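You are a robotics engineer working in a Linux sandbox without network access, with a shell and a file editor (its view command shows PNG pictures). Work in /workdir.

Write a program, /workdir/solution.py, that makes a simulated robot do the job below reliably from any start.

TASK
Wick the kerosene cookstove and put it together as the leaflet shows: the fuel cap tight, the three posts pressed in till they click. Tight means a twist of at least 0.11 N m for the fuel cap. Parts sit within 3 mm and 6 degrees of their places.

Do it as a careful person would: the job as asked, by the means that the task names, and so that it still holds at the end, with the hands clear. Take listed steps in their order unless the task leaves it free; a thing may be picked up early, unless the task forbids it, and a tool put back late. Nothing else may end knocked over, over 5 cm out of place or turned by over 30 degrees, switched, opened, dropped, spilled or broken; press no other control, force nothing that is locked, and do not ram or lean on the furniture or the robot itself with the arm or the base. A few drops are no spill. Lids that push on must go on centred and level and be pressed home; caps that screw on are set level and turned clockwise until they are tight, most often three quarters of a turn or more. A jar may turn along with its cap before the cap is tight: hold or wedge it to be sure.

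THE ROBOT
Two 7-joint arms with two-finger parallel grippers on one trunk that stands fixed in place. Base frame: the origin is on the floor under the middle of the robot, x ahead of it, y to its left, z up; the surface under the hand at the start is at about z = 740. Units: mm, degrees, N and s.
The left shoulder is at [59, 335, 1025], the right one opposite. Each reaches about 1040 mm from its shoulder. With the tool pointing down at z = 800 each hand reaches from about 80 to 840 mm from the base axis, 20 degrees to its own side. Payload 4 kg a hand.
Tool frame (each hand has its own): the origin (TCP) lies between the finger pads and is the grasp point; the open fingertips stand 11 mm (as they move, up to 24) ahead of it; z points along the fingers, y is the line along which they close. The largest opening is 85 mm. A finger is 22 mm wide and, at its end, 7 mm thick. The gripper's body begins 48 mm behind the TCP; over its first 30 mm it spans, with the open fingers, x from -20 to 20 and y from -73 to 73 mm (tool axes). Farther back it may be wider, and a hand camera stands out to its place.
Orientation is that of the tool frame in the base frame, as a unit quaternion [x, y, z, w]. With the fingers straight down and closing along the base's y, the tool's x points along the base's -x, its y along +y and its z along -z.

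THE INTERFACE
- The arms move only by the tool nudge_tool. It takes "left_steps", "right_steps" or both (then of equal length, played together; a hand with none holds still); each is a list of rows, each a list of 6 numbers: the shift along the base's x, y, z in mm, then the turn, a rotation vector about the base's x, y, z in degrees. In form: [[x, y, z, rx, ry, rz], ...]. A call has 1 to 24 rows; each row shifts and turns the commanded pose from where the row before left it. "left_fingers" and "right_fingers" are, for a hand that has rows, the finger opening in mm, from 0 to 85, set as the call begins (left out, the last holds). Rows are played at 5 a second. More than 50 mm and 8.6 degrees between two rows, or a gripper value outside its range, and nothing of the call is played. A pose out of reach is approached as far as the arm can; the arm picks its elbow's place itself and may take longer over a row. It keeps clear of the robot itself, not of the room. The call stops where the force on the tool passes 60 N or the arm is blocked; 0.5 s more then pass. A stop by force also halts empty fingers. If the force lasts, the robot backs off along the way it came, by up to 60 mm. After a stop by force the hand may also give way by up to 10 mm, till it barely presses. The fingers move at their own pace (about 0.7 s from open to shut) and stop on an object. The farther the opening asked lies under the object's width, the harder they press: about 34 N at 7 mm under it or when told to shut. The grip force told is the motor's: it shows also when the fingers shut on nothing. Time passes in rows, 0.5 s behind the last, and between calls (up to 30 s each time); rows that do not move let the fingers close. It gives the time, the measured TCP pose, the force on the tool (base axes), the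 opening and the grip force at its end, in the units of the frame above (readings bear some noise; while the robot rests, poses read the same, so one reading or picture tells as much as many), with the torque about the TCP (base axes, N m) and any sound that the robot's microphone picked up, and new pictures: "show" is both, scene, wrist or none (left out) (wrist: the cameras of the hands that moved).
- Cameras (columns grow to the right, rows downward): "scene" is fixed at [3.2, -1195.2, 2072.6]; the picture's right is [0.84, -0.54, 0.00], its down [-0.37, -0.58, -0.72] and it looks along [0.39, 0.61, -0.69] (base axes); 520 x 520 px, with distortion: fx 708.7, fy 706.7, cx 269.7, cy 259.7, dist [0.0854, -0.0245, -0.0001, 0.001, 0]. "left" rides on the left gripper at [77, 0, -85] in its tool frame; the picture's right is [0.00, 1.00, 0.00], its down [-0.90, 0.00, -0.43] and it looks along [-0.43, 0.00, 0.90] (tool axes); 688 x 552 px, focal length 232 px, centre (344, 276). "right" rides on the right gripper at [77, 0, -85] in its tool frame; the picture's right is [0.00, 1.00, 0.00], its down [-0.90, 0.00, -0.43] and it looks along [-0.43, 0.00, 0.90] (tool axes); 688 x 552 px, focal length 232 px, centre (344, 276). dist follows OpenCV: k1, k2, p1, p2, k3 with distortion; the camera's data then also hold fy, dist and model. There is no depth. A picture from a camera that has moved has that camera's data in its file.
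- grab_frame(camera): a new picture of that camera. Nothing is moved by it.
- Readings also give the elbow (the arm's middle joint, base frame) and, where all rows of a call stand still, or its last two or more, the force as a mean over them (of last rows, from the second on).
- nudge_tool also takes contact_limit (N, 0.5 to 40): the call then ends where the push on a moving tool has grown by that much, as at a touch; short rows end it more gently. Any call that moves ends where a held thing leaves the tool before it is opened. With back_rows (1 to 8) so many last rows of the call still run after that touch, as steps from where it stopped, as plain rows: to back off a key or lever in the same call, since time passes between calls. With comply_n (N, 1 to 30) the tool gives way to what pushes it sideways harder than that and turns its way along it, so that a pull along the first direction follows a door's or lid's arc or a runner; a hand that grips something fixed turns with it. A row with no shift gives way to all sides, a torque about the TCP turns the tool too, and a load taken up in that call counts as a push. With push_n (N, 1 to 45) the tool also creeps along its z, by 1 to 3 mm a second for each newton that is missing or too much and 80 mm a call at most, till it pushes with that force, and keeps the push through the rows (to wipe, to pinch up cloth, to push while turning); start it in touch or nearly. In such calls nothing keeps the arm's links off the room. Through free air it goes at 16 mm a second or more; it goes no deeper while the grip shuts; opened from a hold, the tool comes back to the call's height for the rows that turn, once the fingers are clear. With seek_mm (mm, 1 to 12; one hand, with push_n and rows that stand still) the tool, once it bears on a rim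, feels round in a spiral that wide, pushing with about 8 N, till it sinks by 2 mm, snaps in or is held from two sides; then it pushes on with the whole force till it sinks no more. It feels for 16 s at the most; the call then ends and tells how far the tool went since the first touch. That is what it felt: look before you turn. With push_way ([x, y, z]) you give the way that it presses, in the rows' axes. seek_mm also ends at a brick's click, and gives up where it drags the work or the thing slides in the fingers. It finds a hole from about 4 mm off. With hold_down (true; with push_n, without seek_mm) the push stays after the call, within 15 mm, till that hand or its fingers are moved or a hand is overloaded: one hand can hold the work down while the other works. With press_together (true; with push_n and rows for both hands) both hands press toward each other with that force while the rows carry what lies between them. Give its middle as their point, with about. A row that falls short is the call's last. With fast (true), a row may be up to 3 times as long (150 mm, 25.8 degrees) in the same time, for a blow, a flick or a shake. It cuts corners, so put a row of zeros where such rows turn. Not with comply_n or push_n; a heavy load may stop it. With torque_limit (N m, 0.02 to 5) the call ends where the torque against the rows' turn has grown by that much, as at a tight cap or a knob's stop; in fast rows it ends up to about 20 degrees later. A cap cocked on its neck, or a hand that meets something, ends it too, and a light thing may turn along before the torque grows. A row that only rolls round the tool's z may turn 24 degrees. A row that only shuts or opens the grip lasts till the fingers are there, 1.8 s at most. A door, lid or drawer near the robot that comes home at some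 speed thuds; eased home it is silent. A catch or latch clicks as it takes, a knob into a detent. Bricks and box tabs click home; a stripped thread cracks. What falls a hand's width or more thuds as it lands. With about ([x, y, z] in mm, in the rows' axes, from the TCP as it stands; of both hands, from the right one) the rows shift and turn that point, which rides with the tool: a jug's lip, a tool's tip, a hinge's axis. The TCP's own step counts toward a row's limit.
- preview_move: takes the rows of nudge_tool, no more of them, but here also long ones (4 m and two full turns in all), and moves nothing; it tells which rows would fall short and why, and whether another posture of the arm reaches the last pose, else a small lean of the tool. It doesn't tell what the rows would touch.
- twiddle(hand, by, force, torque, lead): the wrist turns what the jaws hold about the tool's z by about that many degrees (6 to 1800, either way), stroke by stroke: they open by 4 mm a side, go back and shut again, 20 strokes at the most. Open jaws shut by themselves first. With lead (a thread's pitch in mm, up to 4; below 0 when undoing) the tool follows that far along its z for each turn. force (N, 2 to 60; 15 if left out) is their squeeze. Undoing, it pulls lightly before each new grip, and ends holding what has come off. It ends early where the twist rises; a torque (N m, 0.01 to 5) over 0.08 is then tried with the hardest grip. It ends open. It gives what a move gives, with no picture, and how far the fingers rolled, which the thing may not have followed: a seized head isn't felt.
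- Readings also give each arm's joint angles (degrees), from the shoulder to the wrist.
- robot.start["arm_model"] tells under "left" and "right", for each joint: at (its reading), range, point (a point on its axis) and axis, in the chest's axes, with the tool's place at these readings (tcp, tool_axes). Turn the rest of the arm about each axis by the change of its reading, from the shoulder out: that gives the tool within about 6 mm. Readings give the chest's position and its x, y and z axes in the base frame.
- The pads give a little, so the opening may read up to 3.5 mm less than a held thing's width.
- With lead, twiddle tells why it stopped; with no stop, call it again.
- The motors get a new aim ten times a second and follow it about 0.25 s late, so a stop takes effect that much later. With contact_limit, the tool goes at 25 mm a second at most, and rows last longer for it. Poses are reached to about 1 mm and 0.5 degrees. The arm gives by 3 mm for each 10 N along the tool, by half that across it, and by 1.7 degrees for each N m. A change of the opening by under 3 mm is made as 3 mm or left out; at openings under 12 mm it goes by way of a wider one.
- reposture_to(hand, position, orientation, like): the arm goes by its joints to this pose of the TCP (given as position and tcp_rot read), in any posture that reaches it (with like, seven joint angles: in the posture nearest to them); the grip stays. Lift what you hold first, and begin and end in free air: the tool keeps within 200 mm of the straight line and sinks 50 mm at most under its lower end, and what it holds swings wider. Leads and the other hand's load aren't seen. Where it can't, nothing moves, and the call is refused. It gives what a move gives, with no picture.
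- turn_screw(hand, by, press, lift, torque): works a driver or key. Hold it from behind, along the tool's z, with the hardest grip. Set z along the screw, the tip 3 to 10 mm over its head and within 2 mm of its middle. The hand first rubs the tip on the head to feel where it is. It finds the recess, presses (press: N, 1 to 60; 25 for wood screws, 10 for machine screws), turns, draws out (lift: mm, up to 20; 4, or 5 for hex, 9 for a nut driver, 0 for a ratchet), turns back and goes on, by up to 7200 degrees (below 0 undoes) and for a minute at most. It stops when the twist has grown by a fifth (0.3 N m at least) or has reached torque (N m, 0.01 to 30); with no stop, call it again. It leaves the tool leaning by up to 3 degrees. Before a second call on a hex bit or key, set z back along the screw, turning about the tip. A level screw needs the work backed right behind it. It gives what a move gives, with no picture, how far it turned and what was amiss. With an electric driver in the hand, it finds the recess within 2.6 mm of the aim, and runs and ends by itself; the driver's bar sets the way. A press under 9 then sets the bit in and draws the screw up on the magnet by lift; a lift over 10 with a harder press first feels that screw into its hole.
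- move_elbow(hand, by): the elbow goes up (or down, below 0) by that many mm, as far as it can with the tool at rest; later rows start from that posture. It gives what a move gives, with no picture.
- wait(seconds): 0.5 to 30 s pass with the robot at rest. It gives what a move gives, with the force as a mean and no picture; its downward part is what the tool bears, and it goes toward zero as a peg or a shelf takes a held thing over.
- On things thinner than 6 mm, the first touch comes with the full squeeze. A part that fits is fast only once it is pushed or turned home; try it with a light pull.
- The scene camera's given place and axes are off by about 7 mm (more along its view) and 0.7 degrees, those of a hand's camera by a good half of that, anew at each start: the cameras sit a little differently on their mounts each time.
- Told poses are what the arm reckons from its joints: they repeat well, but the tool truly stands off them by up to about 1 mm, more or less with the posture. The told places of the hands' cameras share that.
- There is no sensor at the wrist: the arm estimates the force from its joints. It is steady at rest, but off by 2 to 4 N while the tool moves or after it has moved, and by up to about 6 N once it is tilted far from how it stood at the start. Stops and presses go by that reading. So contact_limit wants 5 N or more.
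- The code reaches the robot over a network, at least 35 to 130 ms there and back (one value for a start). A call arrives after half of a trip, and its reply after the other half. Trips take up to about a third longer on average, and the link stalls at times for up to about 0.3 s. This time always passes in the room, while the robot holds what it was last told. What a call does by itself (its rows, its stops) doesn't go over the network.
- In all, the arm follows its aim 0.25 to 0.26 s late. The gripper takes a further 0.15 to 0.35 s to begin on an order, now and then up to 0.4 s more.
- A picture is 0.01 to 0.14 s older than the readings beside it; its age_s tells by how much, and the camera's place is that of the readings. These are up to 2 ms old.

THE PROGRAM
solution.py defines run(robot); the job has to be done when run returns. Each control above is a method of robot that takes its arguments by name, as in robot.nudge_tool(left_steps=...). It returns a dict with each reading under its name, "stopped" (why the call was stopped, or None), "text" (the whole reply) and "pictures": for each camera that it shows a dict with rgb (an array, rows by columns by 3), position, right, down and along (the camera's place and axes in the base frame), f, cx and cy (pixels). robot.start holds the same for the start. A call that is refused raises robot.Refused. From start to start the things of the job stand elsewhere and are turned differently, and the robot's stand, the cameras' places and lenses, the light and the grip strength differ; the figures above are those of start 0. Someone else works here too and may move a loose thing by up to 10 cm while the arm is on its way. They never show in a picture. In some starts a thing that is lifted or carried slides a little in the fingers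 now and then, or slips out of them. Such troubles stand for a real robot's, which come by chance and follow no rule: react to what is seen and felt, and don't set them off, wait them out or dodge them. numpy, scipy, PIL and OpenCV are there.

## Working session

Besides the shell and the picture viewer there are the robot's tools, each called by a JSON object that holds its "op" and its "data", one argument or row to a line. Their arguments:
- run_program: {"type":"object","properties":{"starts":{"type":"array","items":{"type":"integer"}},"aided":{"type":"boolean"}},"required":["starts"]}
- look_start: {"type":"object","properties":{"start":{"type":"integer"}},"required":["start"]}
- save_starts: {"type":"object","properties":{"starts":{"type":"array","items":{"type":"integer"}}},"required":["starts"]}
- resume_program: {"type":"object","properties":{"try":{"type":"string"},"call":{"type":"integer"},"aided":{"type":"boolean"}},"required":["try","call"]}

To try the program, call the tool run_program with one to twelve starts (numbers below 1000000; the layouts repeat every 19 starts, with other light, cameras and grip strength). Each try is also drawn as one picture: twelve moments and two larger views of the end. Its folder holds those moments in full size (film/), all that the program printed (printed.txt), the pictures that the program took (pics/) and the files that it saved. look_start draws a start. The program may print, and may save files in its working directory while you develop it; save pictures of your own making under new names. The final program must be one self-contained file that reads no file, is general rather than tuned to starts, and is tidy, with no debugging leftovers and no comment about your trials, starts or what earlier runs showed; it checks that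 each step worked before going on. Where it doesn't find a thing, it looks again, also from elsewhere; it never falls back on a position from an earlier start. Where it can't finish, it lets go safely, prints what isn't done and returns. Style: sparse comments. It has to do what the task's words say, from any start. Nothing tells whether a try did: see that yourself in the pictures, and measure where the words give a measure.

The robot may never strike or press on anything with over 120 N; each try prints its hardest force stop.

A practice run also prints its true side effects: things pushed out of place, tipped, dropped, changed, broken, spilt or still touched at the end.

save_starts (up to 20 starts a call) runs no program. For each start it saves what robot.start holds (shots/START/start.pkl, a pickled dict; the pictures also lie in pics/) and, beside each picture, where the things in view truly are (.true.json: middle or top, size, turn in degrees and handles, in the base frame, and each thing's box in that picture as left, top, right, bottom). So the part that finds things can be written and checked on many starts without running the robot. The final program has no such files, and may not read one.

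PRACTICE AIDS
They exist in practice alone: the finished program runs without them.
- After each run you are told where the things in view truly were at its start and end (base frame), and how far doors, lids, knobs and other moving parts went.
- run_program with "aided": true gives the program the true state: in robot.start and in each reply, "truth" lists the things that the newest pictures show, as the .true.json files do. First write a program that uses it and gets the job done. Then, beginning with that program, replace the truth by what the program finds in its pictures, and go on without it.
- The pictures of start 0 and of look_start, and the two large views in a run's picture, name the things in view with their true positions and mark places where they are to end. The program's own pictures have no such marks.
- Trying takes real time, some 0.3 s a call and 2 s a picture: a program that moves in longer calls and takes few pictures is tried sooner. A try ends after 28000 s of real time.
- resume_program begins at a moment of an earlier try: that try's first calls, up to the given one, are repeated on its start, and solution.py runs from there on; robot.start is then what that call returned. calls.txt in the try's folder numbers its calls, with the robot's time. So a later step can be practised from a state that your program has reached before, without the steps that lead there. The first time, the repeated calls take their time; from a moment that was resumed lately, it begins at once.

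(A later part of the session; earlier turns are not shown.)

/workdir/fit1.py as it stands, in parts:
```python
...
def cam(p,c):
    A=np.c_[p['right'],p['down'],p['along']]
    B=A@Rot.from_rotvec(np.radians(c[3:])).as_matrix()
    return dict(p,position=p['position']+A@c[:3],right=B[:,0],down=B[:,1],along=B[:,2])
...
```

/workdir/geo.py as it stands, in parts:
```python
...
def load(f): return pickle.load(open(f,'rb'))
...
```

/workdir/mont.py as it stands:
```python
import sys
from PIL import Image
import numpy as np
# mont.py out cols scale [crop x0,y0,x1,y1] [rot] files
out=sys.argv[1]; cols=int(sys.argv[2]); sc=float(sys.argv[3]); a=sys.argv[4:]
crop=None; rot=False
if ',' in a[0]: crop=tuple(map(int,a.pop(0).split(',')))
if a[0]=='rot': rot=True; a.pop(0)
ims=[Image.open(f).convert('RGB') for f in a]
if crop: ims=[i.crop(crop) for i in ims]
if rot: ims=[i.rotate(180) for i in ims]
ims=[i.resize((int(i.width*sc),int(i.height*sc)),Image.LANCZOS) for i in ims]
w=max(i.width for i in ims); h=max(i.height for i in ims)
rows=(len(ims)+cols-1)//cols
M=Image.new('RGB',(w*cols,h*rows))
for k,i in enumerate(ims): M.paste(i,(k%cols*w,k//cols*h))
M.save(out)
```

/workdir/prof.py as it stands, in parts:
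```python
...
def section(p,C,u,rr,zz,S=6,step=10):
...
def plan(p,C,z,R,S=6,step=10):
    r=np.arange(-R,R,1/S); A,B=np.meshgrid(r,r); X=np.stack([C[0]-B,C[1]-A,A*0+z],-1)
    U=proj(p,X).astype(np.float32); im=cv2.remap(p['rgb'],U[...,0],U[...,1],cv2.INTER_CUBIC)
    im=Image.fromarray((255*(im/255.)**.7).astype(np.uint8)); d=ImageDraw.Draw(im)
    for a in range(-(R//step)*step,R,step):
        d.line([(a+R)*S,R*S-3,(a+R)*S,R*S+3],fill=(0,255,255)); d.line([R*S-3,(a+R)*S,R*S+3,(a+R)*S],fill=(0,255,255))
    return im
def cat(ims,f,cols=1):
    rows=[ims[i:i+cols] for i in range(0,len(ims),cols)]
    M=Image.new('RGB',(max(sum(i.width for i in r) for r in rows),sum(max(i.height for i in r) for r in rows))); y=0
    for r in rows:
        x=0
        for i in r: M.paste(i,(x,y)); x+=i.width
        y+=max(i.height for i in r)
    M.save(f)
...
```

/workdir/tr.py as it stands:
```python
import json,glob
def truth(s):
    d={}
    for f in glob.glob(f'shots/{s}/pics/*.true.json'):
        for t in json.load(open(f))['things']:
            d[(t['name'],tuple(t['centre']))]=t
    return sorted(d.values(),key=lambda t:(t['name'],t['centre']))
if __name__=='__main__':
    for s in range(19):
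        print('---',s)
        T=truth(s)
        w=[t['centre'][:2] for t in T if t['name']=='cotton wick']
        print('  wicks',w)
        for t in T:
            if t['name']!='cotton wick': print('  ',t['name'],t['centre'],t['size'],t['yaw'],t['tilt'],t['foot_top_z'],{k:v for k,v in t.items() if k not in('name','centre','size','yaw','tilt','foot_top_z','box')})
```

{"op": "run_program", "data": {
  "starts": [9],
  "aided": true
}}

```text
start 9: the program ran to its end; ended at 287 s after 159 calls; force stops 0; side effects: none; picture: runs/007_start9/film.png
truly, at the start (base frame, mm): cotton wick middle [545.0, 155.0, 781.0], turned -90.0 degrees; cotton wick middle [545.0, 203.0, 781.0], turned -90.0 degrees; cotton wick middle [545.0, 251.0, 781.0], turned -90.0 degrees; cotton wick middle [545.0, 299.0, 781.0], turned -90.0 degrees; cotton wick middle [497.0, 155.0, 781.0], turned -90.0 degrees; cotton wick middle [497.0, 203.0, 781.0], turned -90.0 degrees; cotton wick middle [497.0, 251.0, 781.0], turned -90.0 degrees; cotton wick middle [497.0, 299.0, 781.0], turned -90.0 degrees; narrow flame sleeve middle [615.0, -190.0, 787.0], turned -90.0 degrees; flame spreader middle [610.0, -280.0, 764.0], turned -90.0 degrees; wide flame sleeve middle [779.0, -381.0, 791.0], turned 106.0 degrees; burner casing middle [728.0, -205.0, 799.0], turned -90.0 degrees; pot ring middle [685.0, 250.0, 764.0], turned -90.0 degrees; fuel cap middle [531.0, -357.0, 761.0], turned -55.0 degrees; stove post middle [515.0, -170.0, 820.0], turned -90.0 degrees; stove post middle [515.0, -230.0, 820.0], turned -90.0 degrees
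truly, at the end (base frame, mm): cotton wick middle [545.0, 155.0, 781.0], turned -90.0 degrees; cotton wick middle [545.0, 203.0, 781.0], turned -90.0 degrees; cotton wick middle [545.0, 251.0, 781.0], turned -90.0 degrees; cotton wick middle [545.0, 299.0, 781.0], turned -90.0 degrees; cotton wick middle [497.0, 155.0, 781.0], turned -90.0 degrees; cotton wick middle [497.0, 203.0, 781.0], turned -90.0 degrees; cotton wick middle [497.0, 251.0, 781.0], turned -90.0 degrees; cotton wick middle [497.0, 299.0, 781.0], turned -90.0 degrees; narrow flame sleeve middle [625.0, -10.0, 877.0], turned -90.0 degrees; flame spreader middle [625.0, -9.0, 917.0], turned -90.0 degrees; wide flame sleeve middle [779.0, -382.0, 791.0], turned 106.0 degrees; burner casing middle [625.0, -9.0, 889.0], turned -80.0 degrees; pot ring middle [623.0, -9.0, 946.0], turned -89.0 degrees; fuel cap middle [535.0, -10.0, 835.0], turned -157.0 degrees; stove post middle [787.0, 50.0, 759.0], turned -10.0 degrees; stove post middle [525.0, -133.0, 759.0], turned -134.0 degrees
as asked; the commanded pose now lies on the row's line, as far along as the tool got"]
  foot [583.6  63.5 829.6]
  press 233.1 [577.6, 60.7, 961.5] F [0.4, -1.9, 2.5] T [0.24, 0.05, 0.13] o 13.6 34.8 []
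  press 233.8 [577.8, 60.7, 961.5] F [0.1, -2.0, 4.6] T [0.19, 0.12, 0.12] o 13.6 34.7 []
  press 234.6 [578.3, 61.0, 961.2] F [0.7, -1.6, 6.2] T [0.21, 0.13, 0.12] o 13.6 34.8 []
  press 235.4 [578.7, 61.2, 961.2] F [0.7, -2.0, 9.0] T [0.22, 0.15, 0.12] o 13.6 34.5 []
  press 236.1 [579.3, 61.7, 961.1] F [0.2, -1.9, 11.9] T [0.21, -0.12, 0.09] o 13.6 34.5 []
  press 236.9 [579.1, 61.9, 961.0] F [0.2, -2.0, 13.6] T [0.13, -0.1, 0.09] o 13.6 34.7 []
  press 237.7 [579.7, 62.3, 961.0] F [1.5, -1.9, 15.8] T [0.08, -0.05, 0.09] o 13.6 35.2 []
  press 238.4 [579.8, 62.2, 961.0] F [1.7, -1.5, 18.0] T [0.11, -0.04, 0.09] o 13.6 34.6 []
p2 247.2 [511.2, -292.2, 883.1] F [-0.5, -1.0, 0.0] T [0.22, -0.09, 0.16] o 14.0 34.8 []
lift 250.1 [510.3, -293.2, 1050.2] F [0.8, -0.8, 0.0] T [0.1, 0.14, -0.04] o 14.0 34.9 []
down 259.1 [578.4, -85.2, 944.8] F [0.5, 0.5, -0.7] T [0.1, 0.12, 0.19] o 14.0 35.0 ["stopped in row 15 (right hand): the force on the tool changed by as much as was asked; the commanded pose now lies on the row's line, as far along as the tool got"]
  foot [582.2 -83.  813.7]
  press 259.9 [578.3, -85.4, 944.7] F [0.4, 0.7, 2.6] T [0.08, 0.18, 0.15] o 14.0 35.0 []
  press 260.6 [578.7, -85.0, 944.7] F [-0.2, 0.3, 5.6] T [0.05, 0.24, 0.15] o 14.0 34.1 []
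  press 261.4 [579.4, -84.9, 944.6] F [-0.3, -0.2, 8.2] T [0.15, 0.23, 0.18] o 14.0 35.0 []
  press 262.1 [579.3, -84.2, 944.7] F [0.9, 0.0, 11.2] T [-0.01, 0.28, 0.18] o 14.0 35.0 []
  press 262.9 [580.1, -84.2, 944.5] F [-0.2, -0.4, 13.1] T [0.09, 0.22, 0.19] o 14.0 34.2 []
  press 263.7 [579.1, -83.9, 943.3] F [-1.8, -1.1, 14.1] T [0.28, 0.1, 0.12] o 14.0 34.8 ['heard: snap']
  press 264.4 [579.1, -83.9, 943.3] F [-2.9, -1.4, 17.0] T [0.24, 0.07, 0.14] o 14.0 34.9 []
  press 265.2 [579.1, -83.9, 943.1] F [-3.7, -1.7, 19.3] T [0.22, 0.09, 0.1] o 14.0 34.6 []
r 275.1 [611.1, 250.2, 781.9] F [2.0, 0.4, 3.0] T [-0.05, 0.24, -0.13] o 6.9 34.8 []
lift 278.4 [610.6, 249.9, 1019.3] F [-0.1, -0.2, -5.5] T [0.16, 0.31, -0.02] o 6.9 34.6 []
down 284.5 [550.8, -9.4, 980.7] F [0.0, -1.1, -1.2] T [0.11, 0.22, -0.01] o 6.9 35.4 ["stopped in row 8 (left hand): the force on the tool changed by as much as was asked; the commanded pose now lies on the row's line, as far along as the tool got"]
  foot [624.7  -9.6 950.8]
```

```bash
cd /workdir; d=$(ls -d runs/* | tail -1); sed 's/stopped in row \([0-9]*\) (.* hand): the force on the tool changed.*got/CONTACT \1/' $d/printed.txt | cut -c1-420 | head -48
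```

```text
repost [-20.  17. -27.  89.  11.  61.  -9.] [-18.7, 17.9, -25.6, 88.3, 10.5, 60.7, -8.8] [559.8, 329.9, 1050.1] 9.8
repost [-16.  18. -27.  89.  12.  61. -14.] [-15.5, 18.4, -26.9, 87.8, 12.3, 61.3, -13.7] [560.3, -299.8, 1049.8] 18.4
cap 24.0 [531.9, -357.2, 784.2] F [-0.8, -0.8, -1.4] T [0.08, 0.01, 0.07] o 29.9 34.5 []
over 32.6 [533.2, -9.7, 874.7] F [-1.6, -0.9, -1.1] T [0.13, -0.23, -0.07] o 29.9 34.7 []
on neck 35.2 [534.4, -9.6, 866.3] F [0.4, -1.1, 0.2] T [0.18, 0.02, 0.08] o 29.7 35.2 ["CONTACT 9"]
tw 86.2 [534.7, -10.1, 862.3] F [0.3, -1.2, -0.2] T [0.09, 0.14, -0.01] o 44.4 0.0 ['fingers rolled: 720.0', 'strokes: 5']
[49.2, 47.1, 29.8, 74.4, -23.8, 64.9, -152.1] [{'name': 'fuel cap', 'centre': [534.0, -10.0, 836.0], 'size': [31.0, 29.0, 18.0], 'yaw': 45.0, 'tilt': 0, 'foot_top_z': [827.0, 845.0]}]
tw 123.8 [534.6, -11.3, 868.0] F [1.3, -0.5, -0.4] T [0.11, 0.17, -0.07] o 0.0 26.2 ['fingers rolled: 200.0', 'strokes: 2', 'stopped: the grip shut on nothing']
[29.2, 44.8, -8.5, 73.5, 6.7, 62.1, -13.6] [{'name': 'fuel cap', 'centre': [535.0, -10.0, 835.0], 'size': [31.0, 29.0, 18.0], 'yaw': -157.0, 'tilt': 0, 'foot_top_z': [826.0, 844.0]}]
tw 126.2 [534.5, -11.2, 868.0] F [0.9, -0.5, -0.9] T [0.12, 0.15, -0.06] o 0.0 26.5 ['fingers rolled: 0.0', 'strokes: 0', 'stopped: the jaws are shut, and hold nothing']
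[29.3, 44.8, -8.5, 73.5, 6.7, 62.1, -13.6] [{'name': 'fuel cap', 'centre': [535.0, -10.0, 835.0], 'size': [31.0, 29.0, 18.0], 'yaw': -157.0, 'tilt': 0, 'foot_top_z': [826.0, 844.0]}]
n 133.3 [617.1, -189.6, 815.6] F [-0.7, -1.7, 0.1] T [0.36, -0.1, 0.13] o 55.7 34.6 []
lift 136.8 [615.9, -188.8, 979.1] F [0.4, -1.3, 0.2] T [0.25, 0.07, 0.11] o 55.7 34.5 []
down 145.0 [626.3, -9.3, 905.6] F [-1.4, 0.9, 0.5] T [0.01, -0.1, 0.08] o 55.7 35.0 ["CONTACT 13"]
  foot [624.2  -9.7 842. ]
s 155.1 [605.2, -282.6, 789.6] F [0.8, 3.4, 2.3] T [-0.21, 0.02, -0.06] o 14.0 35.0 []
lift 158.8 [604.6, -282.8, 998.0] F [-1.1, 0.2, -1.0] T [-0.03, -0.16, 0.02] o 14.0 34.8 []
down 167.9 [620.4, -11.7, 942.7] F [-0.2, 1.4, 1.2] T [-0.16, -0.04, 0.13] o 14.0 34.7 ["CONTACT 11"]
  foot [625.2  -9.1 905.1]
b 176.0 [722.4, -262.7, 850.1] F [-1.9, -0.5, 0.1] T [0.04, -0.3, 0.25] o 4.8 32.2 []
lift 178.9 [722.9, -262.6, 1050.2] F [-0.2, -0.6, -1.2] T [0.05, -0.05, 0.01] o 4.8 32.3 []
down 187.9 [619.3, -67.1, 940.0] F [-1.7, 0.3, 0.4] T [-0.01, -0.18, 0.3] o 4.8 32.2 ["CONTACT 13"]
  foot [624.9  -9.4 841.9]
open 189.2 [619.3, -67.0, 940.0] F [-1.3, 0.3, 0.2] T [0.06, -0.19, 0.31] o 8.1 0.0 []
p0 196.3 [512.4, -174.9, 883.6] F [-0.8, 1.0, -0.1] T [-0.12, -0.1, 0.04] o 13.6 34.7 []
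lift 199.2 [511.8, -175.0, 1049.8] F [-0.2, 0.9, 0.2] T [-0.06, 0.08, -0.11] o 13.6 34.9 []
down 205.5 [708.4, -14.1, 961.2] F [0.4, 0.2, 0.9] T [-0.07, 0.03, 0.16] o 13.1 35.0 ["CONTACT 7"]
  foot [711.   -9.2 829.6]
  press 206.3 [708.4, -14.4, 961.2] F [0.6, 0.2, 3.8] T [0.05, 0.15, 0.18] o 13.1 35.2 []
  press 207.0 [708.4, -14.2, 961.2] F [-0.2, -0.3, 6.3] T [0.02, 0.18, 0.16] o 13.1 35.1 []
  press 207.8 [708.6, -14.1, 961.2] F [-0.6, -0.4, 8.4] T [-0.03, 0.21, 0.17] o 13.1 35.1 []
  press 208.6 [708.8, -13.7, 961.2] F [-1.8, 0.0, 8.3] T [0.03, -0.02, 0.06] o 13.1 34.6 []
  press 209.3 [708.9, -13.5, 961.1] F [-1.9, 0.1, 10.3] T [0.07, 0.0, 0.07] o 13.1 34.7 []
  press 210.1 [708.7, -13.1, 961.1] F [-2.4, 0.7, 12.3] T [-0.03, -0.19, -0.02] o 13.1 34.5 []
  press 210.9 [708.9, -13.2, 961.0] F [-2.4, 1.2, 14.3] T [0.06, -0.13, -0.01] o 13.1 34.9 []
  press 211.7 [709.2, -13.0, 961.0] F [-2.4, 2.2, 17.4] T [-0.09, -0.11, -0.03] o 13.1 35.1 []
p1 221.7 [510.0, -233.1, 883.6] F [0.7, -0.4, -0.2] T [0.23, 0.11, 0.08] o 14.0 34.6 []
lift 224.5 [510.0, -232.6, 1049.8] F [0.2, -0.7, 0.3] T [0.14, 0.04, -0.03] o 14.0 34.8 []
down 232.3 [578.6, 60.4, 961.2] F [1.7, -0.1, 1.1] T [-0.08, 0.28, 0.17] o 13.6 35.6 ["CONTACT 7"]
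  foot [583.6  63.5 829.6]
  press 233.1 [577.6, 60.7, 961.5] F [0.4, -1.9, 2.5] T [0.24, 0.05, 0.13] o 13.6 34.8 []
  press 233.8 [577.8, 60.7, 961.5] F [0.1, -2.0, 4.6] T [0.19, 0.12, 0.12] o 13.6 34.7 []
  press 234.6 [578.3, 61.0, 961.2] F [0.7, -1.6, 6.2] T [0.21, 0.13, 0.12] o 13.6 34.8 []
  press 235.4 [578.7, 61.2, 961.2] F [0.7, -2.0, 9.0] T [0.22, 0.15, 0.12] o 13.6 34.5 []
  press 236.1 [579.3, 61.7, 961.1] F [0.2, -1.9, 11.9] T [0.21, -0.12, 0.09] o 13.6 34.5 []
  press 236.9 [579.1, 61.9, 961.0] F [0.2, -2.0, 13.6] T [0.13, -0.1, 0.09] o 13.6 34.7 []
  press 237.7 [579.7, 62.3, 961.0] F [1.5, -1.9, 15.8] T [0.08, -0.05, 0.09] o 13.6 35.2 []
  press 238.4 [579.8, 62.2, 961.0] F [1.7, -1.5, 18.0] T [0.11, -0.04, 0.09] o 13.6 34.6 []
```

```bash
cd /workdir; python3 mont.py v/a.png 4 1 170,60,520,420 runs/007_start9/{c1,c2,n1,n2,s1,s2,b1,b2,p12,r0,r1,r2}.png
```

```text
(no output)
```

View /workdir/v/a.png

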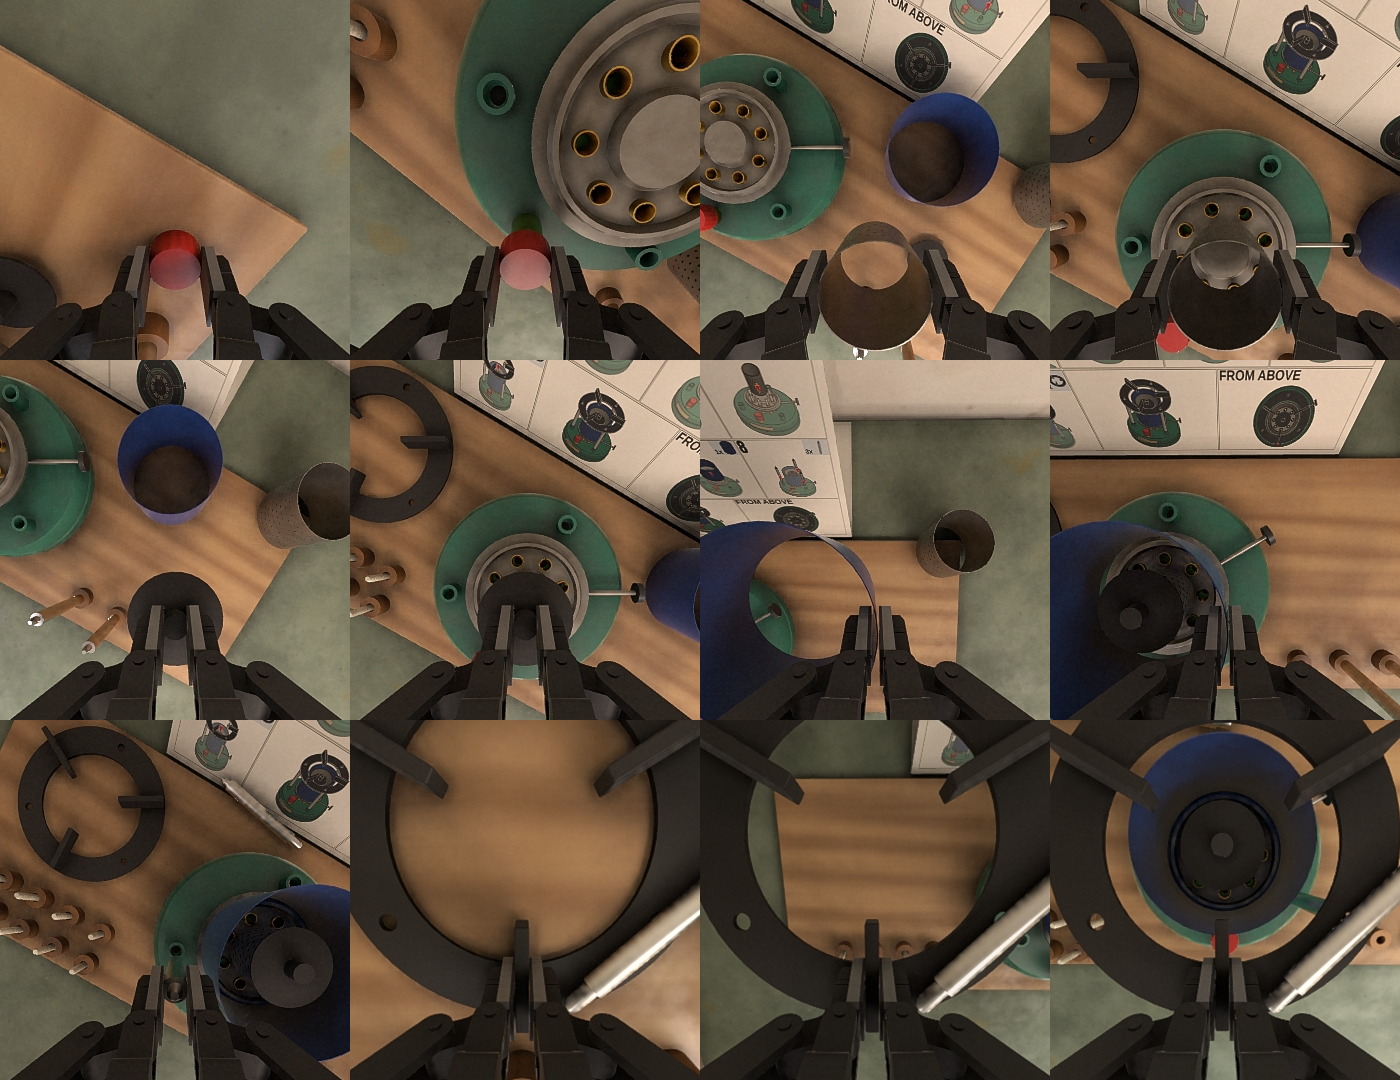

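```bash
cd /workdir; cat > p2.py <<'E'
from prof import *
cr=load('c9r.pkl')[:6]
A=lambda n,b,s:(lambda i:i.resize((int(i.width*s),int(i.height*s)),Image.LANCZOS))(Image.open(f'runs/007_start9/{n}.png').crop(b))
p=cam(load('runs/007_start9/c2.pkl'),cr)
cat([A('r1',(380,160,620,370),2.5),A('p12',(380,120,490,220),5),plan(p,(582.3,64.3),829.6,16,14,5),plan(cam(load('runs/005_start9/r2.pkl'),cr),(709.8,-9.3),829.6,16,14,5)],'v/a.png',2)
E
python3 p2.py
```

```text
(no output)
```

View /workdir/v/a.png

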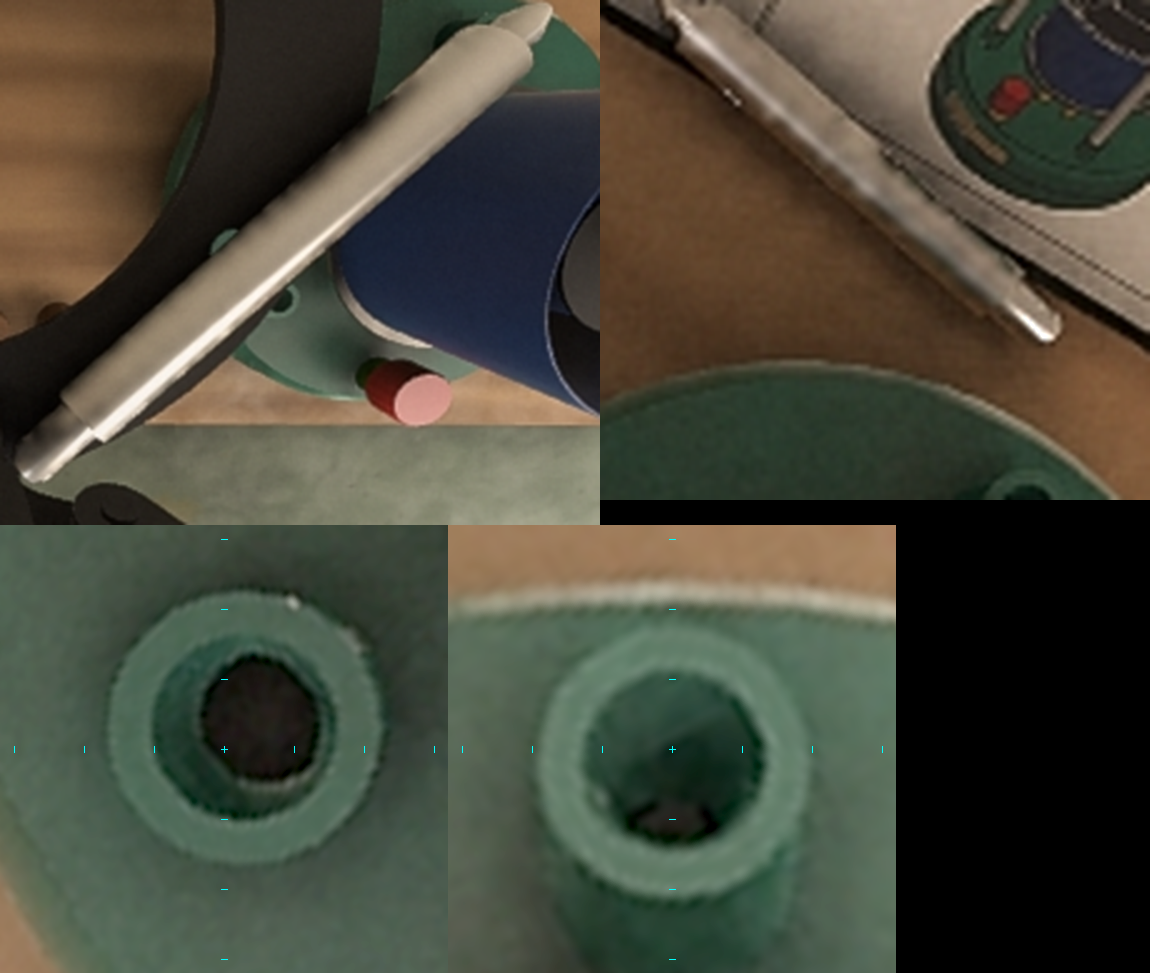

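```bash
cd /workdir; cat > p2.py <<'E'
from prof import *
import tr
ims=[]
for s in (0,3,18,4):
    d=load(f'shots/{s}/start.pkl'); w=[t['centre'] for t in tr.truth(s) if 'wick' in t['name']][0]; T=(w[0]+128,w[1]-165)
    ims.append(plan(d['pictures']['left' if s!=4 else 'right'],T,740,750,.45,100))
cat(ims,'v/a.png',2)
cr=load('c9r.pkl')[:6]
P={n:cam(load(f'runs/005_start9/{n}.pkl'),cr) for n in('r0','r2','r3','r9','r8')}
print(onz(P['r0'],203/.7,87/.7,740)-[625,-10,0],onz(P['r0'],367/.7,166/.7,740)-[625,-10,0])
for u,v in((133,54),(71,167)): print('board',onz(P['r0'],u/.7,v/.7,752)-[625,-10,0])
E
python3 p2.py
```

```text
[186.0163352  217.84262626 740.        ] [ 216.48048746 -238.25217778  740.        ]
board [166.55152883 400.75539007 752.        ]
board [-150.47321947  400.07297432  752.        ]
```

View /workdir/v/a.png

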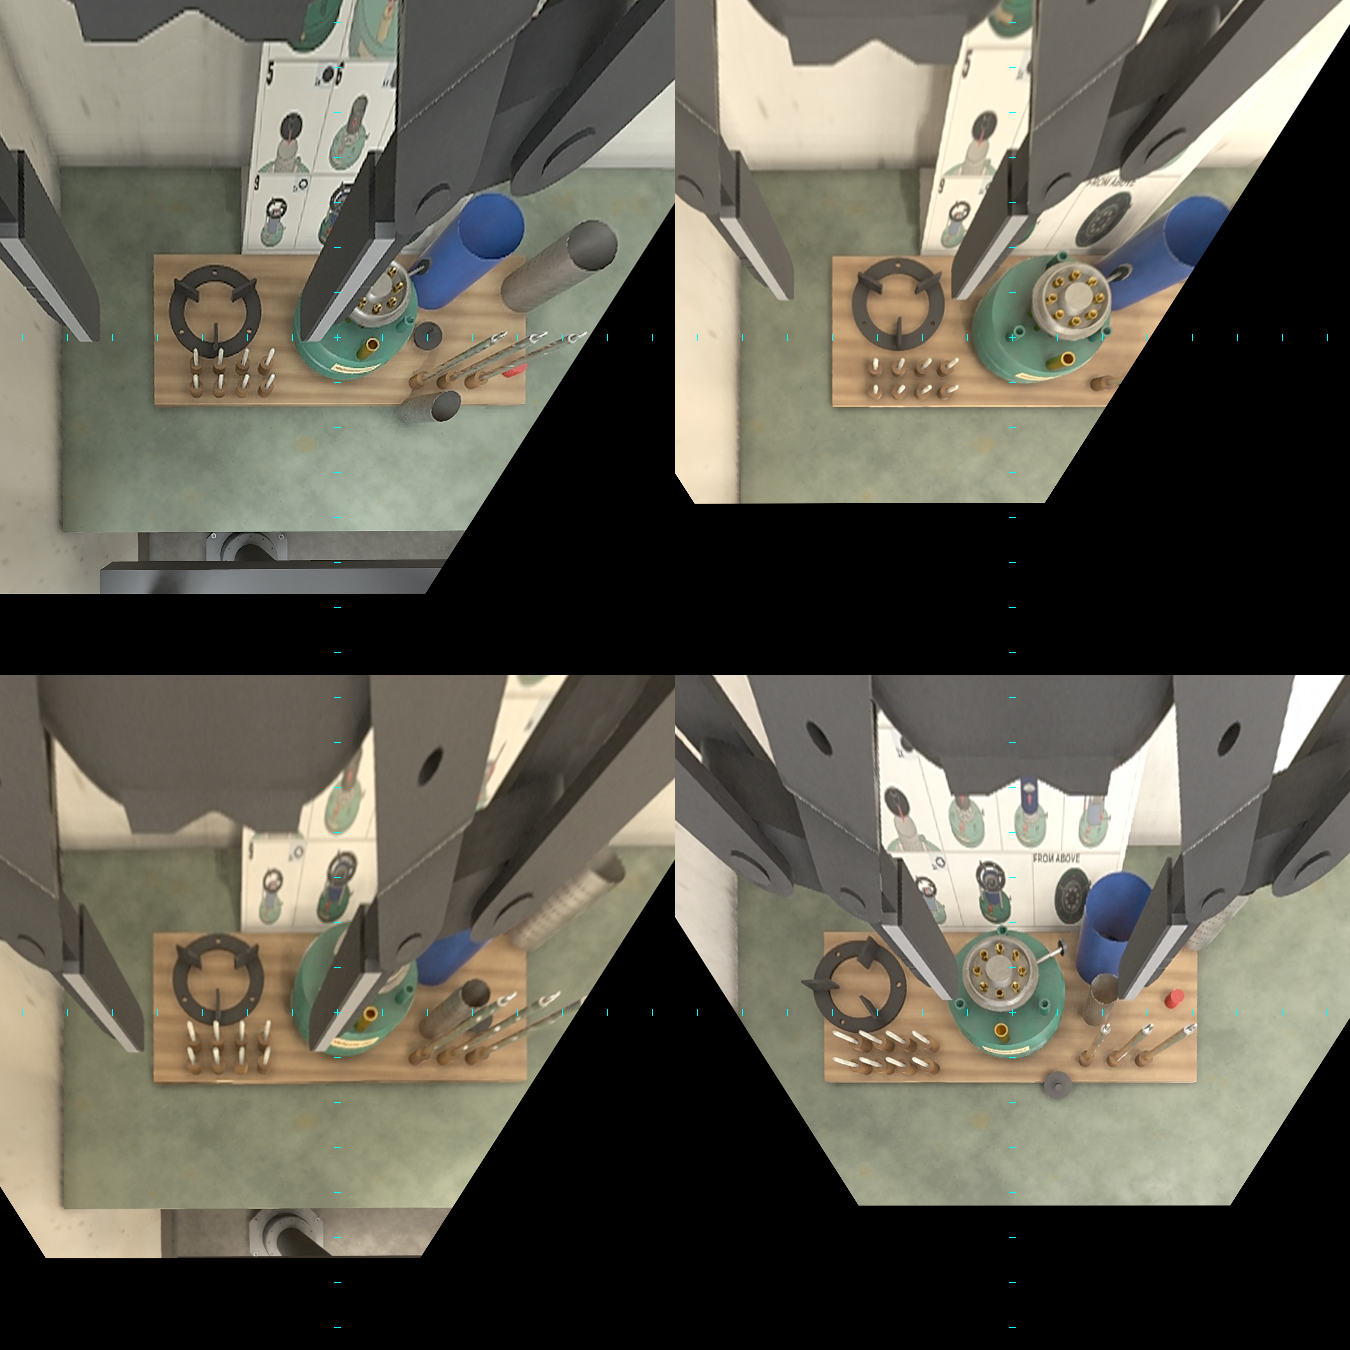

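```bash
cd /workdir; cat > p2.py <<'E'
from prof import *
for s in (0,1,2,5,9):
    d=load(f'shots/{s}/start.pkl')
    for h in('left','right'):
        p=d['pictures'][h]; R=Rot.from_quat(d[h+'_tcp_rot']).as_matrix()
        print(s,h,(R.T@(p['position']-d[h+'_position'])).round(2),(R.T@p['along']).round(4),(R.T@p['right']).round(4))
for k in range(0,10,2):
    p=load(f'runs/005_start9/r{k}.pkl'); d=p['st']; h='right'; R=Rot.from_quat(d[h+'_tcp_rot']).as_matrix()
    print((R.T@(p['position']-d[h+'_position'])).round(2),(R.T@p['along']).round(4),(R.T@p['right']).round(4))
cl=load('c9l.pkl')[:6]; cr=load('c9r.pkl')[:6]
g=lambda n,c:cam(load(f'runs/004_start9/{n}.pkl'),c)
p=g('p4',cr); u=np.cross([0,0,1],[610,-279.3,0]-p['position']); u/=-np.linalg.norm(u)
p3=g('p3',cr)
a=section(p3,(610,-279.3),u,(-40,40),(740,790),6)
b=section(p,(610,-279.3),u,(-40,40),(735,790),6)
c=plan(g('r1',cl),(685,249.7),756,105,3)
d=section(g('r0',cl),(685,249.7),(0,-1),(-105,105),(700,820),3)
e=section(g('p4',cr),(615,-189.3),u,(-40,40),(735,835),4)
cat([a,b,e,c,d],'v/a.png',3)
E
python3 p2.py
```

```text
0 left [ 76.8   0.1 -84.6] [-4.308e-01 -1.000e-04  9.024e-01] [8.e-04 1.e+00 6.e-04]
0 right [ 76.1  -0.1 -85.4] [-4.307e-01 -5.000e-04  9.025e-01] [0.0012 1.     0.0011]
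1 left [ 76.8    0.53 -84.6 ] [-0.4308 -0.0011  0.9024] [-3.2e-03  1.0e+00 -4.0e-04]
1 right [ 76.4  -0.6 -85.4] [-0.4311 -0.0016  0.9023] [-2.6e-03  1.0e+00  5.0e-04]
2 left [ 76.53  -0.1  -84.85] [-0.4287 -0.0011  0.9035] [0.0013 1.     0.0018]
2 right [ 77.4   -0.47 -85.4 ] [-0.4302 -0.0024  0.9027] [8.0e-04 1.0e+00 3.1e-03]
5 left [ 76.56  -0.22 -84.31] [-0.4301  0.0024  0.9028] [-6.0e-04  1.0e+00 -2.9e-03]
5 right [ 77.6    0.27 -85.7 ] [-4.313e-01  4.000e-04  9.022e-01] [-0.0014  1.     -0.0011]
9 left [ 77.    -0.13 -84.2 ] [-4.310e-01 -3.000e-04  9.024e-01] [0.0014 1.     0.001 ]
9 right [ 77.43   0.6  -85.66] [-0.4295  0.0011  0.9032] [ 1.2e-03  1.0e+00 -6.0e-04]
[ 77.49  -0.16 -85.2 ] [-4.291e-01 -2.000e-04  9.033e-01] [1.0000e-04 1.0001e+00 3.0000e-04]
[ 76.91  -0.74 -85.43] [-4.305e-01 -5.000e-04  9.026e-01] [0.0016 1.     0.0013]
[ 76.9   -0.81 -85.21] [-4.290e-01 -3.000e-04  9.033e-01] [3.e-04 1.e+00 4.e-04]
[ 76.48   0.09 -85.88] [-4.296e-01  3.000e-04  9.031e-01] [-8.e-04  1.e+00 -6.e-04]
[ 77.16  -0.09 -84.75] [-0.4318  0.001   0.902 ] [-5.0000e-04  1.0001e+00 -1.2000e-03]
```

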